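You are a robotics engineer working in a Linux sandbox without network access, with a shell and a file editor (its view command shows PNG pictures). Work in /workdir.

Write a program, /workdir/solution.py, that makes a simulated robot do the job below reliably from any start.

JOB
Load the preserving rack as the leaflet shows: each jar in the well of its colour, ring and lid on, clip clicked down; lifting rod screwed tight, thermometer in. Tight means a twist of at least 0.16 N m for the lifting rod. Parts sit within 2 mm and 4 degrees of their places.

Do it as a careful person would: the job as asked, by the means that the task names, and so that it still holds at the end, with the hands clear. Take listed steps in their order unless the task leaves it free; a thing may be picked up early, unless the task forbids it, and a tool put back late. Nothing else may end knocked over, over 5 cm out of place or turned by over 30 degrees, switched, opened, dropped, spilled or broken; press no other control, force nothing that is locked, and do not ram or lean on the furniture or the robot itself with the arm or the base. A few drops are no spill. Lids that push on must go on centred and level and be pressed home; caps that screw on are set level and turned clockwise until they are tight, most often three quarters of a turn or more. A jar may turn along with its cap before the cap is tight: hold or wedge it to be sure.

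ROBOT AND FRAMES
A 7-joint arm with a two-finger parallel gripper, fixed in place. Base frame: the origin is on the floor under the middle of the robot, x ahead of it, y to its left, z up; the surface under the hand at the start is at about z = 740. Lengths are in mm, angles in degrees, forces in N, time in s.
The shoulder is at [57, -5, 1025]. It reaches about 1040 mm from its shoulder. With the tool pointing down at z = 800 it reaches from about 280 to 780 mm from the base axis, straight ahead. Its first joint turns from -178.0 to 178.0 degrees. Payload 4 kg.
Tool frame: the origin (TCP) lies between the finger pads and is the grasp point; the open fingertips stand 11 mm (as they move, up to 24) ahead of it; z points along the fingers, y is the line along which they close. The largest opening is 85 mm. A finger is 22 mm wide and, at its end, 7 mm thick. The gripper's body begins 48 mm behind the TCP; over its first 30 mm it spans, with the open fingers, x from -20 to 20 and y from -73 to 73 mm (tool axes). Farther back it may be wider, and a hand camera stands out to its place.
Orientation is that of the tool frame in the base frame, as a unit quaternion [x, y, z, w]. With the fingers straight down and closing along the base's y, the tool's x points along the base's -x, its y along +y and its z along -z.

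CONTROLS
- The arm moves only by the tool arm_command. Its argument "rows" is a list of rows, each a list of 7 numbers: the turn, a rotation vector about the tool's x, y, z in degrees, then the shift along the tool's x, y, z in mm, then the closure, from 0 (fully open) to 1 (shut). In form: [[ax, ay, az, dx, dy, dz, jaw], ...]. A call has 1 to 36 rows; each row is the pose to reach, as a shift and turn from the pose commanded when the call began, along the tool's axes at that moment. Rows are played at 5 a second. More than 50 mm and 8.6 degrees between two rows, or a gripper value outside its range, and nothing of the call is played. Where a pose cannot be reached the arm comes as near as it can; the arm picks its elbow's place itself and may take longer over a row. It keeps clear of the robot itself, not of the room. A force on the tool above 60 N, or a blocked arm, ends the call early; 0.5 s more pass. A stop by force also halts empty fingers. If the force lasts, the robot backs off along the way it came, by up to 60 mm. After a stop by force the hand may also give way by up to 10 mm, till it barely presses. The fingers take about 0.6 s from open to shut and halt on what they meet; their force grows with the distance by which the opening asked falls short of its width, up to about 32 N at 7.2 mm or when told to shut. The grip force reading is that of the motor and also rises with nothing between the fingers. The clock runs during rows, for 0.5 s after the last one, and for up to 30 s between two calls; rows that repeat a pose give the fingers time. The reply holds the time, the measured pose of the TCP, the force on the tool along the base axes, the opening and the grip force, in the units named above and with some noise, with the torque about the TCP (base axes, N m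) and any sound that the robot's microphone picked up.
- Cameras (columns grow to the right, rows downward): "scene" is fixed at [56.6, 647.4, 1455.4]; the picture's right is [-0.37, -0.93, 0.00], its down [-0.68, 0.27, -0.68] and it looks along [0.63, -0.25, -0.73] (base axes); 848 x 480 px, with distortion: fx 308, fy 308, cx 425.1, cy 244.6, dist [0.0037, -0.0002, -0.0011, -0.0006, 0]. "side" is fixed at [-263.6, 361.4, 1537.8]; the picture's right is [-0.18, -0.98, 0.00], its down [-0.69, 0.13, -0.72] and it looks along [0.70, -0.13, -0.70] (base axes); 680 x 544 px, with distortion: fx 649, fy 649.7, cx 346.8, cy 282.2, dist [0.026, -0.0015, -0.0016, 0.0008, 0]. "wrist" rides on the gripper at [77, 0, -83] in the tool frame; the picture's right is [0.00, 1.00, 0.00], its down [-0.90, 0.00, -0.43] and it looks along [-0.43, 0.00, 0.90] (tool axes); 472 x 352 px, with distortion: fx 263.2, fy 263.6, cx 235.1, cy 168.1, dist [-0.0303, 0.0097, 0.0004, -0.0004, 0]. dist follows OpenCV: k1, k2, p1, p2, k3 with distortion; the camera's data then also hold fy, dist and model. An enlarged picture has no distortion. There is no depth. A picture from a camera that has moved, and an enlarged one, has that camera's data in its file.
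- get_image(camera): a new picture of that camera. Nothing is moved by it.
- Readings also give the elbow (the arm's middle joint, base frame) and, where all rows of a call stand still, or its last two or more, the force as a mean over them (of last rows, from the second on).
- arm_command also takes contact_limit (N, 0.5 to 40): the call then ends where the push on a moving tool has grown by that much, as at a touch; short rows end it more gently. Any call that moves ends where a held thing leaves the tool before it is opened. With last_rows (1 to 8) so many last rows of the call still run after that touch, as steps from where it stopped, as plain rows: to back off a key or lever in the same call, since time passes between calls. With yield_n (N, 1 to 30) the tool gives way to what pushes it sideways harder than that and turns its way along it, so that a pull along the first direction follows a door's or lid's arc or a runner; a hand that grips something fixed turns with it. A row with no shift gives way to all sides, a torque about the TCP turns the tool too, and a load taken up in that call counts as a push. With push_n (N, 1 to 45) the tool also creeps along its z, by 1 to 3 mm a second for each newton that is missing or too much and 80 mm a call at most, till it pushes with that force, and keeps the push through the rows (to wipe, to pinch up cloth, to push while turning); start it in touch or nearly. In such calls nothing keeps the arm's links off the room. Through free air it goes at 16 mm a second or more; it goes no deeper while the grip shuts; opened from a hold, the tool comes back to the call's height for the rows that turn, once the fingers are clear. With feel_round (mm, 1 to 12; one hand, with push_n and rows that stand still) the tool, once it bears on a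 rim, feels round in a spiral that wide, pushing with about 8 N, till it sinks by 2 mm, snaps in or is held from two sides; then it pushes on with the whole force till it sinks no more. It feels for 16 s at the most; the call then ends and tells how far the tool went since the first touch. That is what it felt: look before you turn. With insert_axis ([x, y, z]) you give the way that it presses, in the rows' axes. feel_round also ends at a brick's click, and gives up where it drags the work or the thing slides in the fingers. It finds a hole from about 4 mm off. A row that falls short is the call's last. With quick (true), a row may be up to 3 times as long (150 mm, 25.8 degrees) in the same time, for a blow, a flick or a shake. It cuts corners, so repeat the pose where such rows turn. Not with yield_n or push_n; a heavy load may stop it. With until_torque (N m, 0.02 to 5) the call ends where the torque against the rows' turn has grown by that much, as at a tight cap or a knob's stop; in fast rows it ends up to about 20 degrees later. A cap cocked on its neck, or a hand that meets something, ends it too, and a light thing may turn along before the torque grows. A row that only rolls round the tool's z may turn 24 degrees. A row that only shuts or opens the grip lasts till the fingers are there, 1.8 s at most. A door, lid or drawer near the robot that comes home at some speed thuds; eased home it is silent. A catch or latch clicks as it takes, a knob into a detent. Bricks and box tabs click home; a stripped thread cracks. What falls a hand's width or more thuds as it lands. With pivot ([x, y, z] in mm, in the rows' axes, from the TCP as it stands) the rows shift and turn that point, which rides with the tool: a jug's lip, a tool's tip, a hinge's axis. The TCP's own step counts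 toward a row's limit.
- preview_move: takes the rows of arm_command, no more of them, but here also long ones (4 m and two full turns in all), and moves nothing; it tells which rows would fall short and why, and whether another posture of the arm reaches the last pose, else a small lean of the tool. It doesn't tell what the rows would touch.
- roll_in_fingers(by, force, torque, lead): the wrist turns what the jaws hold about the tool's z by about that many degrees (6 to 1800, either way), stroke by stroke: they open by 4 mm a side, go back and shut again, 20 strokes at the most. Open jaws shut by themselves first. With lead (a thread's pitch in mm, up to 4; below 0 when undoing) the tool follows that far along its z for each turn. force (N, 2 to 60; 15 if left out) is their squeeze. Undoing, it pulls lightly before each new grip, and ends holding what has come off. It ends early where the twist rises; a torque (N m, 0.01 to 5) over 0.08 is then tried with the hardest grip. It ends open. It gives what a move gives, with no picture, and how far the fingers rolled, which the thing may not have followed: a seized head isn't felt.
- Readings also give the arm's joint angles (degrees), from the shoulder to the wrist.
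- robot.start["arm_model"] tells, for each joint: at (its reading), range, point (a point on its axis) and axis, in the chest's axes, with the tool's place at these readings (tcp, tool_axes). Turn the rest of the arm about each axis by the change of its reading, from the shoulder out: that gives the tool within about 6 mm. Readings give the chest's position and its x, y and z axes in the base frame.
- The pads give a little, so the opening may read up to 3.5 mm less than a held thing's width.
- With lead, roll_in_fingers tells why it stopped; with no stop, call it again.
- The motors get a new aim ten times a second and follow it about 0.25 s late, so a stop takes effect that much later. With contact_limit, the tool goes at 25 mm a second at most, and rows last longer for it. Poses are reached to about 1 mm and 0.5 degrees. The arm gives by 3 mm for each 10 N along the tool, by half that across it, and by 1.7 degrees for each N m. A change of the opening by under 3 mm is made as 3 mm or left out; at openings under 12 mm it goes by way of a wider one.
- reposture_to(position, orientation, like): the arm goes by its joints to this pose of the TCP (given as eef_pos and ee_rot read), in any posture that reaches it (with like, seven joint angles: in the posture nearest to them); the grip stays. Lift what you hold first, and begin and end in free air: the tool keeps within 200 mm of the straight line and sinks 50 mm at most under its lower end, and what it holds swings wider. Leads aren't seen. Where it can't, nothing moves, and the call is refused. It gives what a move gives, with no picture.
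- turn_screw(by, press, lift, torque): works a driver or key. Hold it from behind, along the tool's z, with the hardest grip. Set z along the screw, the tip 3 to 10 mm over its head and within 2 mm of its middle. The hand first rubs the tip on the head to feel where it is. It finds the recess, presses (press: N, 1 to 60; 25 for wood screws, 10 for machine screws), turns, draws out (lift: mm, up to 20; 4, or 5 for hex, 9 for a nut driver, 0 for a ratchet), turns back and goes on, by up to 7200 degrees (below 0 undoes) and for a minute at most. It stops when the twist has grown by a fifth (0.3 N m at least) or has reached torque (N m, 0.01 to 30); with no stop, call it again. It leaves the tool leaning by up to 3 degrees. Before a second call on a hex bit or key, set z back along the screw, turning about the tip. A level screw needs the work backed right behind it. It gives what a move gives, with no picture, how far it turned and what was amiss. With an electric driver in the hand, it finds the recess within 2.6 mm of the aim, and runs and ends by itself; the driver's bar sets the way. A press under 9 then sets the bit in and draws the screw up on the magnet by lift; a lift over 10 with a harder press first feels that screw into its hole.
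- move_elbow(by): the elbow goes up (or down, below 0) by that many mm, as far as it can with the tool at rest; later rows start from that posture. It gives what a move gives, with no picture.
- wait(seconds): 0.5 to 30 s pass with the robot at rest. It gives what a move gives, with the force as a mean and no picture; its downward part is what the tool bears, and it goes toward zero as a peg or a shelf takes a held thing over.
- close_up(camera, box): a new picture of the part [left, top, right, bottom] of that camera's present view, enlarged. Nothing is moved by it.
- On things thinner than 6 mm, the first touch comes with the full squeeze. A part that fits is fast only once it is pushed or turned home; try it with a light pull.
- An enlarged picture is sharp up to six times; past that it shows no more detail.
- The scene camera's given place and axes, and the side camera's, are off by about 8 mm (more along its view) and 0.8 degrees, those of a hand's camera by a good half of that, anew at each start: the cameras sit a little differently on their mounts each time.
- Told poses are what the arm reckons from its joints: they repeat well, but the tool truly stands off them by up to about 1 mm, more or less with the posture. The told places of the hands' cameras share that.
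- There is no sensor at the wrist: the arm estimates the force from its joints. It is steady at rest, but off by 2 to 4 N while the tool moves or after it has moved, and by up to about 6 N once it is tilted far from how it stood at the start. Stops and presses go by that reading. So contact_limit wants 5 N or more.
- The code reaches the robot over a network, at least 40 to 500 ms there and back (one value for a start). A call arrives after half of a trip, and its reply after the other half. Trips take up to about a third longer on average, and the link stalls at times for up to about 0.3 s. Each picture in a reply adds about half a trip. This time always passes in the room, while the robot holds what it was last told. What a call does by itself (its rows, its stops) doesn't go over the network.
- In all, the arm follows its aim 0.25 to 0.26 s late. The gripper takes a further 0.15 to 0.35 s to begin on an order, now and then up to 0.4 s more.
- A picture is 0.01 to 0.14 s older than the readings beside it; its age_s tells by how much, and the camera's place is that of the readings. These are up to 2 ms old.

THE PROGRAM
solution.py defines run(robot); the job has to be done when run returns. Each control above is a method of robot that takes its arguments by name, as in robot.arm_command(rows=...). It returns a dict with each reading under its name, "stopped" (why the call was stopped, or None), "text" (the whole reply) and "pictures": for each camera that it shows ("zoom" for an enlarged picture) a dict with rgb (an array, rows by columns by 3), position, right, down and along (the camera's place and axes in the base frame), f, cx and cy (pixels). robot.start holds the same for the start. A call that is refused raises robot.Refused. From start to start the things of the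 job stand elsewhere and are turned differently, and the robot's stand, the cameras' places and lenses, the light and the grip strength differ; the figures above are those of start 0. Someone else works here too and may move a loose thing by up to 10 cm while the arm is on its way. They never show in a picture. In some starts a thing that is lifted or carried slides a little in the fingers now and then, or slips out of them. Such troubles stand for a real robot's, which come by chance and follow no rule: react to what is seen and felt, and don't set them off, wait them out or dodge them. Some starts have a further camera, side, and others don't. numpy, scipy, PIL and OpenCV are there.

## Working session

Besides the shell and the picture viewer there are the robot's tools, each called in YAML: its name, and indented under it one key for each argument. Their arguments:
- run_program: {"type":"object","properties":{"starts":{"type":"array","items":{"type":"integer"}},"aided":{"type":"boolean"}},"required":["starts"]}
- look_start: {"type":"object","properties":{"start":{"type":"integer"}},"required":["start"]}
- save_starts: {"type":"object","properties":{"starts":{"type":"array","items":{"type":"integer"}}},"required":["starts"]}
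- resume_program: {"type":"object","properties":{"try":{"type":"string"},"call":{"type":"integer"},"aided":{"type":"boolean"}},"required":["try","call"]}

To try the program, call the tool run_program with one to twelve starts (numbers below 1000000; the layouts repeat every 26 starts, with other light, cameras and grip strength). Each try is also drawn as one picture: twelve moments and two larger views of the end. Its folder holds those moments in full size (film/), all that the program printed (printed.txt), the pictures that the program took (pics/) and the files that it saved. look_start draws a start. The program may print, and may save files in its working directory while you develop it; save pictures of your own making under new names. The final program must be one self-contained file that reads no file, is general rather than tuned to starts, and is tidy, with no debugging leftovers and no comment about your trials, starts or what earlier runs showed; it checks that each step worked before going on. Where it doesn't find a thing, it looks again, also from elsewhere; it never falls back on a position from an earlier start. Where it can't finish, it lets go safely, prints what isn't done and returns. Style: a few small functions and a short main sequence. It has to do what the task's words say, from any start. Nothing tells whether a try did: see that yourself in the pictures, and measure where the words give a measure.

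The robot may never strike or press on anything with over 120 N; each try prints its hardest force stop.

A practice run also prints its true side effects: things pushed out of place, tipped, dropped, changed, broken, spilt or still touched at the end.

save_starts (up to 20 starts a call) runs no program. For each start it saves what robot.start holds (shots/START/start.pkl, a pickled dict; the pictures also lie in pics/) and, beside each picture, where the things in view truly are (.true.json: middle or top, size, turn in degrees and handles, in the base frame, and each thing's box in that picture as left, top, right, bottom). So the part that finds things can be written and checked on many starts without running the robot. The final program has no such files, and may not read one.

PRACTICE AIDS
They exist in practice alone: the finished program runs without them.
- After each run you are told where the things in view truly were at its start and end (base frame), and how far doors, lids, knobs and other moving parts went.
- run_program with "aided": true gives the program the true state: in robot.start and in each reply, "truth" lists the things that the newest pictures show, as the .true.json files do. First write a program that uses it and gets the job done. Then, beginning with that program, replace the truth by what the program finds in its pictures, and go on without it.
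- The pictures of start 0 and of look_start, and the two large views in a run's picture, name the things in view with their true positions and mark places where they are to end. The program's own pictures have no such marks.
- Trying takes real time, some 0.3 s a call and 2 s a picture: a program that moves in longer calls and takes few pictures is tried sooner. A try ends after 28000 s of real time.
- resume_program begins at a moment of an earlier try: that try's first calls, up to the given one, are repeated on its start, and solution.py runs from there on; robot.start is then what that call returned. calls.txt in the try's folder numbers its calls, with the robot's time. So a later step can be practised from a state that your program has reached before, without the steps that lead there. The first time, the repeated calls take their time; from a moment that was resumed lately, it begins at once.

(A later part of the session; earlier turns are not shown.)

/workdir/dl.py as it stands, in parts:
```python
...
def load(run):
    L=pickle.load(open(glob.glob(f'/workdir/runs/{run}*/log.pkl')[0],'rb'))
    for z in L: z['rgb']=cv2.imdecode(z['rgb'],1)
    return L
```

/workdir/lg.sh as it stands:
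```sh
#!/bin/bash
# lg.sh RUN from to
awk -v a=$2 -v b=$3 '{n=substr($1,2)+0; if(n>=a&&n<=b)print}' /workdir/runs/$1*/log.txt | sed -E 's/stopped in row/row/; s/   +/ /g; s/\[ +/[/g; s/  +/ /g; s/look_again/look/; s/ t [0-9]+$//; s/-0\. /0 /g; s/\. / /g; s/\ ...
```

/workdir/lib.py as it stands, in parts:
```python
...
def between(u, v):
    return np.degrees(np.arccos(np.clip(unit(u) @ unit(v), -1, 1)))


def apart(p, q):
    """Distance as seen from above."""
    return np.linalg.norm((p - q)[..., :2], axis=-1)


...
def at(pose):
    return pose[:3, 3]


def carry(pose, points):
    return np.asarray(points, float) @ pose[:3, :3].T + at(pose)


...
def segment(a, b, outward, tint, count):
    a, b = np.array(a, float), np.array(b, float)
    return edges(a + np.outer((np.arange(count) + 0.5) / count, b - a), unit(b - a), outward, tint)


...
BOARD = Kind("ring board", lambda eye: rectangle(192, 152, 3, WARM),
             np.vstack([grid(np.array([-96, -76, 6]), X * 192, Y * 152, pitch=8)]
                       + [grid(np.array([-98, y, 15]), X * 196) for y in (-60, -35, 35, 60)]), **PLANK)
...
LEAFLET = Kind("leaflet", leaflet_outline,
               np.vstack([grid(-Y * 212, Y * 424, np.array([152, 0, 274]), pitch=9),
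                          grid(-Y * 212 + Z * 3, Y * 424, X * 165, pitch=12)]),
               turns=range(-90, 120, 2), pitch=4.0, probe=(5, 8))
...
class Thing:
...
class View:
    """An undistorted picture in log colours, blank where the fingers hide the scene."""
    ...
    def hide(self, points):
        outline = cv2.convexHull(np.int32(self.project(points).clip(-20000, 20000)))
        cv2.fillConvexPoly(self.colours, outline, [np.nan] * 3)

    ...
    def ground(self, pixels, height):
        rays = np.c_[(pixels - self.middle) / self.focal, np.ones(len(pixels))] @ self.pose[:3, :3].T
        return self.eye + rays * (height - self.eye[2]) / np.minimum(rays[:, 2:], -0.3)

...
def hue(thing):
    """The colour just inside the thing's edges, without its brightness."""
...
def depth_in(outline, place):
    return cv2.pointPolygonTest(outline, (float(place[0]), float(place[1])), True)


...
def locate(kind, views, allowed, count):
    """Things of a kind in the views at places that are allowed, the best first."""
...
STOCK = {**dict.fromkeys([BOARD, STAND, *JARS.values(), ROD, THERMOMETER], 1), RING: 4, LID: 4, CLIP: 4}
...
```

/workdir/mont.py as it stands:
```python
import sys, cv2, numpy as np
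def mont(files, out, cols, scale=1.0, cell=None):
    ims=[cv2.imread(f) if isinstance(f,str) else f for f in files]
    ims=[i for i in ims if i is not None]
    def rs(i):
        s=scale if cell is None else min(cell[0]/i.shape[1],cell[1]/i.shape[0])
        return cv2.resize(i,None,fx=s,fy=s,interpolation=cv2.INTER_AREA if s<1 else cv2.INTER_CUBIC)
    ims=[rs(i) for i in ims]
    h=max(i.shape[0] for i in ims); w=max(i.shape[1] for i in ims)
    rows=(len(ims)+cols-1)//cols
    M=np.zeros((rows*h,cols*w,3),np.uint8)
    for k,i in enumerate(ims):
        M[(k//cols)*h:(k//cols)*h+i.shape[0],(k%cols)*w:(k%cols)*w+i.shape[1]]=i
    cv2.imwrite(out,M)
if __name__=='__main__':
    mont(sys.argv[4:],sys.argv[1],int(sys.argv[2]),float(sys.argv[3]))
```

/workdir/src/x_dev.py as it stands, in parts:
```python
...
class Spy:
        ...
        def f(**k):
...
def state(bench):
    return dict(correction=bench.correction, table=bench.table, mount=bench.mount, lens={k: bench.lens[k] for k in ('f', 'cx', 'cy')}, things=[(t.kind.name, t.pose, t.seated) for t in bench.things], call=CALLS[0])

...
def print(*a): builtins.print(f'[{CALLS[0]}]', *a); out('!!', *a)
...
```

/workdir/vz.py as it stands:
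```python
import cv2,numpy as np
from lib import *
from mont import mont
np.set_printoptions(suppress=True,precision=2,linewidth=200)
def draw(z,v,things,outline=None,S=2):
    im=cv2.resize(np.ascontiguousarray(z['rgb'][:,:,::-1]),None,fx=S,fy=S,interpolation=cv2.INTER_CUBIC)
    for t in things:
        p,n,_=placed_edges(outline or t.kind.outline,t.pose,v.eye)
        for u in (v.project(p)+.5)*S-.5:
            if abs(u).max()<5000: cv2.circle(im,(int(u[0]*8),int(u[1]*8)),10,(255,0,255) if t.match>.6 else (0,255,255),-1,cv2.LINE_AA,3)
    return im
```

View /workdir/tmp/m.png

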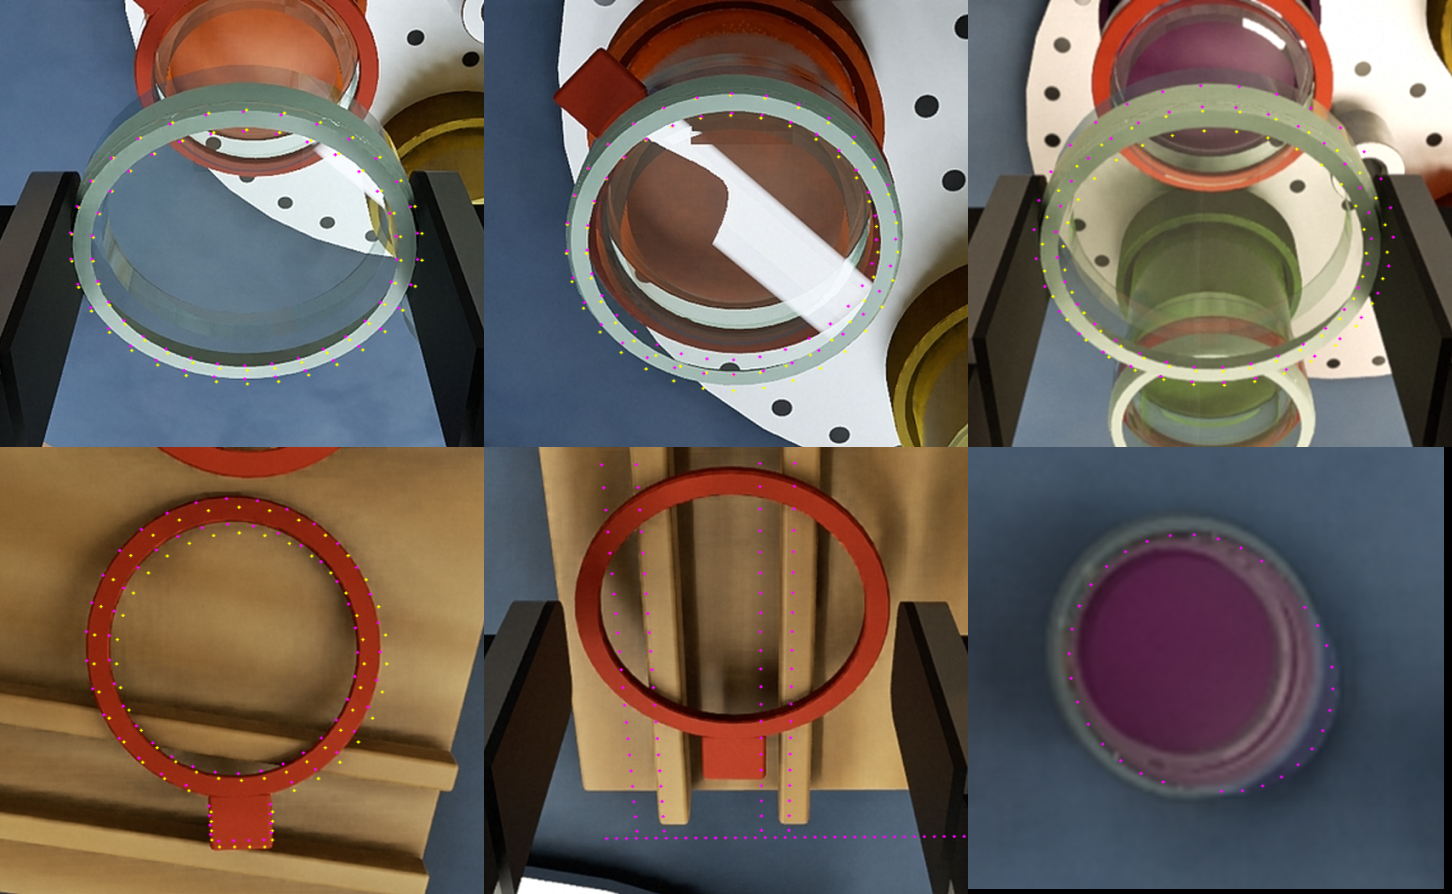

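```bash
cd /workdir; cat > slides.py <<'E'
"true offsets of held things at regauge, and unexplained moves"
import sys,glob,pickle; from lib import *
np.set_printoptions(suppress=True,precision=1)
CEN={'ring':(5,0,1),'lid':(0,0,6),'clip':(0,0,0),'jar':(0,0,32),'thermometer':(0,0,-50.5)}
for d in sorted(glob.glob(f'runs/{sys.argv[1]}*')):
    L=pickle.load(open(d+'/log.pkl','rb')); n=0
    for i,z in enumerate(L):
        if z['name']!='regauge' or not z['truth'] or not z['fits']: continue
        name,p0,p1,m=z['fits'][0]; k=name.split()[-1]
        c=[t for t in z['truth'] if t['name'].endswith(k)]
        if k not in CEN or not c: continue
        e=carry(p0,CEN[k]); t=min(c,key=lambda t:np.linalg.norm(t['centre']-e)); off=t['centre']-e
        if np.linalg.norm(off)>60: continue
        n+=1; R=z['tool'][:3,:3]; f=carry(p1,CEN[k])-e; dt=t['tilt']-between(p0[:3,2],Z)
        if np.linalg.norm(off)>2.6 or np.linalg.norm(f)>2.6 and m>.45 or abs(dt)>2.5: print(d[5:],i,z['call'],name,'true',off@R,'dtilt %.0f'%dt,'fit',f@R,'m %.2f'%m)
    print(d[5:],n,'carries')
E
python slides.py 025; ./lg.sh 025_start6 75 83; ./lg.sh 025_start6 391 400;  ./lg.sh 025_start6 521 529
```

```text
025_start1 59 278 lid true [-0.7 -0.1 -0.4] dtilt -0 fit [ 2.8 -0.1 -1.3] m 0.66
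025_start1 15 carries
025_start2 0 carries
025_start3 66 259 ring true [ 0.  -0.5 -1.5] dtilt 1 fit [ 0.9  0.3 -2.5] m 0.74
025_start3 8 carries
025_start4 4 carries
025_start5 41 156 yellow jar true [-2.4 -0.2 -0.5] dtilt -0 fit [-0.2 -0.  -2.8] m 0.70
025_start5 56 261 ring true [-0.5 -1.  45. ] dtilt -0 fit [ 3.2  0.3 15.4] m 0.09
025_start5 73 387 lid true [ 0.2 -0.6 -0.3] dtilt -0 fit [ 4.7 -0.3 -2.9] m 0.74
025_start5 74 394 lid true [-4.9  0.8  3.2] dtilt 8 fit [-1.1  0.4  1.5] m 0.78
025_start5 76 411 lid true [ 0.1 -0.7 -0.5] dtilt -0 fit [ 4.5 -0.7 -2.3] m 0.68
025_start5 77 418 lid true [-4.9  0.6  1.6] dtilt -0 fit [-4.   0.3  1.6] m 0.75
025_start5 79 435 lid true [-0.1  0.3  0. ] dtilt -0 fit [ 4.4  0.2 -2.2] m 0.72
025_start5 80 442 lid true [-3.5  0.3  1.8] dtilt -0 fit [-3.1 -0.3  1.2] m 0.79
025_start5 82 459 lid true [-0.6 -0.1 -0.4] dtilt -0 fit [ 3.2 -0.4 -1.4] m 0.71
025_start5 83 466 lid true [-3.7 -0.3  1.4] dtilt 4 fit [-2.6 -0.3  1.3] m 0.76
025_start5 28 carries
025_start6 69 260 ring true [-0.6 -0.2  2.7] dtilt 2 fit [0.6 0.1 1.2] m 0.75
025_start6 101 471 lid true [ 0.6 -0.3 -0.1] dtilt -1 fit [ 3.6  0.3 -1.3] m 0.75
025_start6 109 525 lid true [ 0.5 -0.  -0.3] dtilt -0 fit [-6.2 -0.2  3.9] m 0.63
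025_start6 14 carries
[82] !! survey: the rack was not seen clearly
[393] width 9.2
[397] take ring polar [695 56 772 1 3 -18] open 19 cost 1.5
[400] look #89 ring m 0.00 d [-7.3 -1.5 0 ] [0 0 0] [484.6 604.2 755 ] yaw -141.8 tilt 0.0 TRUE [488.0, 600.0, 756.0] yaw 36.0 tilt 0 z [755.0, 757.0]
[400] !! seat_ring: the ring is not where it was
[522] width 53.6
[525] regauge #109 lid m 0.63 d [-6.4 -0.2 3.8] [0.2 7.5 0 ] [664.9 316.2 845.8] yaw 29.6 tilt 7.6 TRUE [670.0, 319.0, 856.0] yaw -9.0 tilt 0 z [850.0, 862.0]
[526] arm_ [673.8, 321.6, 853.9] F [0.5, 0.8, 0.9] w 53.6 out of reach, approached as far as the arm can: row 3 (row 3: joint 4 at its end (1 is at the shoulder); short b
[527] arm_ [673.4, 321.3, 849.0] F [-0.6, -0.4, 0.5] w 53.6 out of reach, approached as far as the arm can: row 1 (row 1: joint 4 at its end (1 is at the shoulder); short
[528] arm_ [673.3, 321.5, 836.6] F [-0.1, -1.2, -0.1] w 53.6 out of reach, approached as far as the arm can: row 2 (row 2: joint 4 at its end (1 is at the shoulder); shor
[528] lower [696 28 831 0 7 3] err [-2.8 -1.3 5.7] [0.3 1 0 ]
[528] !! seat_lid: the lid does not go on
[529] arm_ [671.5, 320.7, 854.1] F [0.9, -0.8, 0.0] w 53.6 out of reach, approached as far as the arm can: row 3 (row 3: joint 4 at its end (1 is at the shoulder); short 
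[529] !! seat_lid: no way to bring the lid to its place
```

```bash
cd /workdir; cat > t7.py <<'E'
"offline: matches of the true and the best false things in a run's survey"
import sys,re; from vz import *; from dl import *; import lib
def survey_views(r):
    L=load(r); S=pickle.load(open(glob.glob(f'runs/{r}*/states.pkl')[0],'rb'))[0]
    L=[z for z in L if z['call']<=S['call']]; wide=[i for i,z in enumerate(L) if z['f']<330 and z['tool'][2,3]>0 and z['name']=='look']
    return L,S
if __name__=='__main__':
  kinds=[k for k in STOCK if any(a in k.name for a in sys.argv[1].split(','))]
  for r in sys.argv[2:]:
    L,S=survey_views(r); V=[View(z,z['tool'],z['width'],S['correction']) for z in L]
    T=[v for v,z in zip(V,L) if 380<np.linalg.norm(v.eye-v.ground(np.array([[236,175]]),740)[0])<440 and z['f']>300]
    P={n:p for n,p,_ in S['things']}; leaf=Thing(LEAFLET,P['leaflet'])
    for v in T: v.hide(leaf.points)
    s=f'{r} {len(T)}'
    for k in kinds:
        f=locate(k,T,lambda p:depth_in(S['table'],p)>0 and apart(p,at(P['rack']))>100,STOCK[k])
        s+=f' | {k.name[:6]} '+' '.join(f'{t.match:.2f}' for t in f[:STOCK[k]+1])+(f' h{np.linalg.norm(hue(f[0])):.2f}' if f and 'jar' in k.name else '')
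    print(s)
E
python t7.py jar 025_start1 025_start2 025_start3 025_start4 025_start5 025_start6; cat > t6.py <<'E'
from vz import *; from dl import *; import lib
ims=[]
o=lambda e:np.vstack([segment((-95.5,y+d,15),(95.5,y+d,15),Y,Z,49) for y in (-55,-30,30,55) for d in (-2.75,2.75)]+[segment((x,-70,15),(x,70,15),Y,Z,70) for x in (95.5,-95.5)])
for r,i,s in (('026',0,'025_start4'),('022',4,'022'),('022',1,'022')):
    z=load(r)[i]; v=View(z,z['tool'],z['width'],z['correction']); S=pickle.load(open(glob.glob(f'runs/{s}*/state.pkl')[0],'rb'))
    ims.append(draw(z,v,[Thing(BOARD,[p for n,p,_ in S['things'] if n=='ring board'][0])],o,S=1.5))
mont(ims,'tmp/m.png',3,.7)
E
python t6.py
```

```text
025_start1 20 | purple 0.76 h0.32 | green  0.83 h0.54 | orange 0.91 0.23 h0.65 | yellow 0.65 h0.63
025_start2 19 | purple 0.08 h0.24 | green  1.00 h0.64 | orange 0.89 0.21 h0.81 | yellow 0.94 h0.76
025_start3 18 | purple 0.62 h0.39 | green  0.81 h0.51 | orange 0.26 0.25 h0.69 | yellow 0.82 h0.82
025_start4 18 | purple 0.64 0.11 h0.31 | green  0.66 h0.49 | orange 0.93 0.29 h0.83 | yellow 0.84 h0.71
025_start5 19 | purple 0.55 h0.36 | green  0.78 h0.58 | orange 0.88 0.26 h0.87 | yellow 0.81 h0.67
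025_start6 33 | purple 0.57 0.07 h0.28 | green  0.78 h0.54 | orange 0.93 0.30 h0.87 | yellow 0.84 h0.70
```

View /workdir/tmp/m.png

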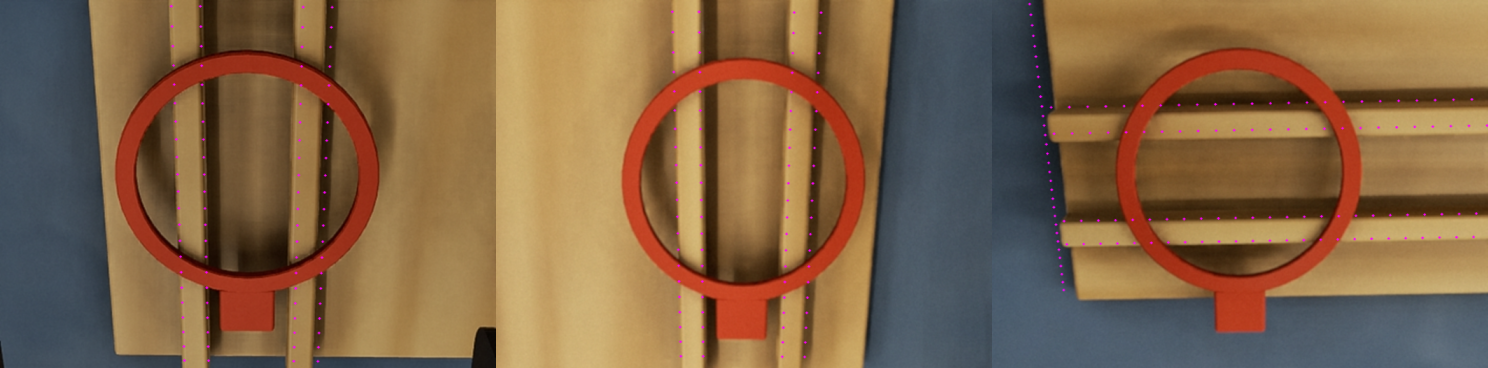

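```bash
cd /workdir && wc -l src/*.py && cat src/a_base.py src/b_arm.py
```

```text
   86 src/a_base.py
  233 src/b_arm.py
  204 src/c_parts.py
  214 src/d_see.py
  130 src/e_bench.py
  310 src/f_hand.py
  237 src/g_job.py
   44 src/x_collect.py
   79 src/x_dev.py
   14 src/x_run.py
    7 src/x_survey.py
   15 src/x_t.py
 1573 total
"""Loads the preserving rack: jars, rings, lids, clips, lifting rod and thermometer.

Lengths are in mm and angles in degrees. A pose is a 4 x 4 matrix in the base frame.
"""
import itertools
from dataclasses import dataclass, field

import cv2
import numpy as np
from scipy.spatial import cKDTree
from scipy.spatial.transform import Rotation

TABLE = 740.0
X, Y, Z = np.eye(3)


class Trouble(Exception):
    """A step did not work."""


# ---------------------------------------------------------------- geometry

def unit(v):
    return v / np.maximum(np.linalg.norm(v, axis=-1, keepdims=True), 1e-9)


def heading(angle):
    a = np.radians(angle)
    return np.stack([np.cos(a), np.sin(a), 0 * a], -1)


def bearing(v):
    return np.degrees(np.arctan2(v[1], v[0]))


def wrap(angle, period=360):
    return (angle + period / 2) % period - period / 2


def between(u, v):
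    return np.degrees(np.arccos(np.clip(unit(u) @ unit(v), -1, 1)))


def apart(p, q):
    """Distance as seen from above."""
    return np.linalg.norm((p - q)[..., :2], axis=-1)


def shift(v):
    pose = np.eye(4)
    pose[:3, 3] = v
    return pose


def turn(vector):
    pose = np.eye(4)
    pose[:3, :3] = Rotation.from_rotvec(np.array(vector, float), degrees=True).as_matrix()
    return pose


def turn_of(pose):
    return Rotation.from_matrix(pose[:3, :3]).as_rotvec(degrees=True)


def swing(u, v):
    """The least turn that takes direction u to direction v."""
    return turn(unit(np.cross(u, v)) * between(u, v))


def at(pose):
    return pose[:3, 3]


def carry(pose, points):
    return np.asarray(points, float) @ pose[:3, :3].T + at(pose)


def flat(place, angle=0.0):
    return shift(place) @ turn(Z * angle)


def about(point, rotation):
    return shift(point) @ rotation @ shift(-point)


inverse = np.linalg.inv


# ---------------------------------------------------------------- the arm

SHOULDER = np.array([60.0, 0.0, 1025.0])
UPPER_ARM, FOREARM, HAND = 420.8, 314.4, 309.5
WIDE = 85.0
DOWN = turn(X * 180)


def tool(place, facing, tilt=0.0):
    """The hand pointing down, its camera toward `facing`, its fingers tilted that way."""
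    return flat(place, facing) @ turn(-Y * tilt) @ DOWN


def radial(place):
    """Distance and bearing of a place from the shoulder."""
    return apart(place, SHOULDER), bearing(place - SHOULDER)


def polar(distance, angle, height):
    return SHOULDER * [1, 1, 0] + distance * heading(angle) + Z * height


def wrist_angles(pose):
    """Joints 4 to 7 with the elbow up, or None where the pose is out of reach."""
    wrist = at(pose) - HAND * pose[:3, 2] - SHOULDER
    cosine = (wrist @ wrist - UPPER_ARM ** 2 - FOREARM ** 2) / (2 * UPPER_ARM * FOREARM)
    if not -0.79 < cosine < 0.975:
        return None
    elbow = np.arccos(cosine)
    pitch = (np.arctan2(np.hypot(*wrist[:2]), wrist[2]) + elbow
             - np.arctan2(FOREARM * np.sin(elbow), UPPER_ARM + FOREARM * cosine))
    forearm = turn(Z * bearing(wrist)) @ turn(Y * np.degrees(pitch))
    m = forearm[:3, :3].T @ pose[:3, :3] @ np.diag([-1, -1, 1])
    q5, q6 = -bearing(m[:, 2]), between(m[:, 2], Z)
    q7 = -bearing(m[2] * [-1, 1, 1])
    if abs(q5) > 115:
        q5, q6, q7 = wrap(q5 + 180), -q6, wrap(q7 + 180)
    return (np.degrees(elbow), q5, q6, q7) if abs(q6) < 110 else None


def strain(pose):
    """How awkward a pose is for the arm: 0 is easy, infinite is out of reach."""
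    angles = wrist_angles(pose)
    if angles is None:
        return np.inf
    q4, q5, q6, q7 = angles
    excess = [(28 - q4) / 12, (q4 - 130) / 15, (abs(q5) - 75) / 30, min(25 - q6, 40) / 15,
              (q6 - 95) / 15, (abs(q7) - 125) / 25]
    return np.maximum(excess, 0).sum() + abs(q7) / 400


def fingertip(opening):
    """How far the fingertips stand ahead of the TCP."""
    return np.sqrt(57 ** 2 - max(opening / 2 - 6.3, 0) ** 2) - 32.8


def hand_boxes(opening):
    """Low and high corners of boxes round the half of the hand with y > 0, pads first."""
    t, h = fingertip(opening), opening / 2
    return np.array([
        [(-11, h, t - 6), (11, h + 7.5, t)], [(-11, h, t - 24), (11, h + 14, t - 6)],
        [(-14, h, t - 38), (14, h + 22, t - 24)], [(-20, h, t - 62), (20, h + 34, t - 38)],
        [(-20, 0, -105), (20, max(h + 34, 66), min(t - 62, -48))], [(-38, 0, -145), (38, 42, -82)],
        [(-46, 0, -360), (46, 46, -145)], [(-56, 0, -124), (-30, 18, -85)],
        [(38, 0, -130), (98, 16, -84)], [(30, 0, -169), (77, 46, -142)]], float)


def corners(boxes):
    picks = np.array(list(itertools.product((0, 1), repeat=3)))
    return boxes[:, picks, [0, 1, 2]]


def box_gap(points, boxes):
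    gaps = np.maximum(boxes[:, 0] - points[:, None], points[:, None] - boxes[:, 1]).max(2)
    return gaps.min(initial=100.0)


def hand_gap(pose, opening, obstacles):
    """Room between the hand and the nearest of the obstacle points."""
    local = carry(inverse(pose), obstacles)
    local[:, 1] = abs(local[:, 1])
    near = (abs(local[:, 0]) < 130) & (local[:, 1] < 110) & (local[:, 2] < 60)
    return box_gap(local[near], hand_boxes(opening))


def hand_bottom(pose, opening):
    points = corners(hand_boxes(opening)).reshape(-1, 3)
    return carry(pose, np.vstack([points, points * [1, -1, 1]]))[:, 2].min()


def to_polar(pose, roll_hint):
    """Distance, bearing, height, the fingers' lean and their roll, as seen from the shoulder."""
    distance, angle = radial(at(pose))
    local = turn(-Z * angle) @ pose
    lean = swing(-Z, local[:3, 2])
    roll = bearing((inverse(lean) @ local)[:3, 0])
    return np.array([distance, angle, pose[2, 3], *turn_of(lean)[:2],
                     roll_hint + wrap(roll - roll_hint)])


def from_polar(c):
    return flat(polar(*c[:3]), c[1]) @ turn([c[3], c[4], 0]) @ turn(Z * c[5]) @ DOWN


def sampled(waypoints, pace):
    """Poses along polar waypoints, at most `pace` times a row's limits apart."""
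    poses = []
    for a, b in zip(waypoints, waypoints[1:]):
        d = abs(b - a)
        length = np.linalg.norm([d[0], np.radians(d[1]) * max(a[0], b[0]), d[2]])
        angle = np.hypot(np.hypot(d[3], d[4]), max(d[1], abs(b[1] - a[1] + b[5] - a[5])))
        count = int(np.ceil(max(length / 45, angle / 7.2) / pace - 0.01))
        poses += [from_polar(a + (b - a) * (i + 1) / count) for i in range(count)]
    return poses or [from_polar(waypoints[-1])]


def routes(start, roll, goal, pace):
    """Ways to the goal, from the most direct to the highest."""
    a = to_polar(start, roll)
    goal_roll = wrist_angles(goal)[3]
    rolls = [r for r in (goal_roll - 360, goal_roll, goal_roll + 360) if abs(r) < 200]
    for hint in sorted(rolls, key=lambda r: abs(r - roll)):
        b = to_polar(goal, hint)
        for level in TABLE + np.array([0, 130, 170, 220, 270, 330]):
            raised = [np.r_[c[:2], max(c[2], level), c[3:]] for c in (a, b)]
            drawn_in = [np.r_[min(c[0], 540), c[1:3], 0, 0, c[5]] for c in raised]
            for via in (raised, [raised[0], *drawn_in, raised[1]], drawn_in):
                yield sampled([a, *via, b], pace)


class Arm:
    """Moves the hand and keeps the latest readings."""

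    def __init__(self, robot):
        self.robot = robot
        self.reading = robot.start
        self.opening = min(robot.start["width"], WIDE)
        self.load = None

    @property
    def pose(self):
        rotation = Rotation.from_quat(self.reading["ee_rot"]).as_rotvec(degrees=True)
        return shift(self.reading["eef_pos"]) @ turn(rotation)

    @property
    def width(self):
        return self.reading["width"]

    def call(self, control, **arguments):
        self.reading = {**self.reading, **getattr(self.robot, control)(**arguments)}
        return self.reading

    def rows(self, start, poses):
        rows, last = [], np.zeros(3)
        for step in (inverse(start) @ pose for pose in poses):
            short = turn_of(step)
            last = min(short, short - 360 * unit(short), key=lambda v: np.linalg.norm(v - last))
            rows.append([*last.tolist(), *at(step).tolist(), 1 - self.opening / WIDE])
        return rows

    def follow(self, poses, **limits):
        """Plays the poses; tells whether something stopped the arm."""
        start = self.pose
        for i in range(0, len(poses), 36):
            if self.call("arm_command", rows=self.rows(start, poses[i:i + 36]), **limits)["stopped"]:
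                return True
            start = poses[i:i + 36][-1]
        return False

    def line(self, goal, step=20.0, **limits):
        start = self.pose
        change = inverse(start) @ goal
        count = int(max(np.linalg.norm(at(change)) / step, np.linalg.norm(turn_of(change)) / 6)) + 1
        return self.follow([start @ shift(at(change) * s) @ turn(turn_of(change) * s)
                            for s in np.arange(1, count + 1) / count], **limits)

    def nudge(self, way, **limits):
        return self.line(shift(way) @ self.pose, **limits)

    def grip(self, opening):
        self.opening = float(np.clip(opening, 0, WIDE))
        self.follow([self.pose] * 4)

    def can_follow(self, poses):
        picks = np.unique(np.linspace(0, len(poses) - 1, 36).round().astype(int))
        rows = self.rows(self.pose, [poses[i] for i in picks])
        try:
            return "would fall short" not in self.robot.preview_move(rows=rows)["text"]
        except self.robot.Refused:
            return False

    def room(self, pose, obstacles):
        """Room round the hand and its load at a pose."""
        opening = max(self.opening, self.width)
        gap = min(hand_gap(pose, opening, obstacles), hand_bottom(pose, opening) - TABLE)
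        if self.load:
            held, box = pose @ self.load.pose, self.load.bounds[None]
            gap = min(gap, box_gap(carry(inverse(held), obstacles), box),
                      carry(held, corners(box)[0])[:, 2].min() - TABLE)
        return gap

    def plan(self, goal, obstacles, then=()):
        """A free path to the goal from which the poses in `then` can be reached, or None."""
        if wrist_angles(goal) is None:
            return None
        margin = min(22, self.room(self.pose, obstacles) - 2, self.room(goal, obstacles) - 2)
        previews = 0
        for path in routes(self.pose, self.reading["joint angles"][6], goal, 0.7 if self.load else 1):
            if all(map(wrist_angles, path[1:])) and all(self.room(p, obstacles) > margin for p in path):
                if self.can_follow([*path, *then]):
                    return path
                previews += 1
                if previews == 4:
                    break
        return None

    def straighten(self):
        """Brings the arm into its plain, elbow-up posture, high over the table."""
        angle = np.clip(radial(at(self.pose))[1], -80, 80)
        goal = tool(polar(450, angle, TABLE + 290), angle)
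        q4, _, q6, _ = wrist_angles(goal)
        self.call("reposture_to", position=at(goal).tolist(),
                  orientation=Rotation.from_matrix(goal[:3, :3]).as_quat().tolist(),
                  like=[float(q) for q in (angle, 180 - q4 - q6, 0, q4, 0, q6, 0)])

    def travel(self, goal, obstacles, then=()):
        path = self.plan(goal, obstacles, then)
        if path is None:
            raise Trouble("no free way for the arm")
        if self.follow(path):
            raise Trouble("the arm was stopped on its way")
```

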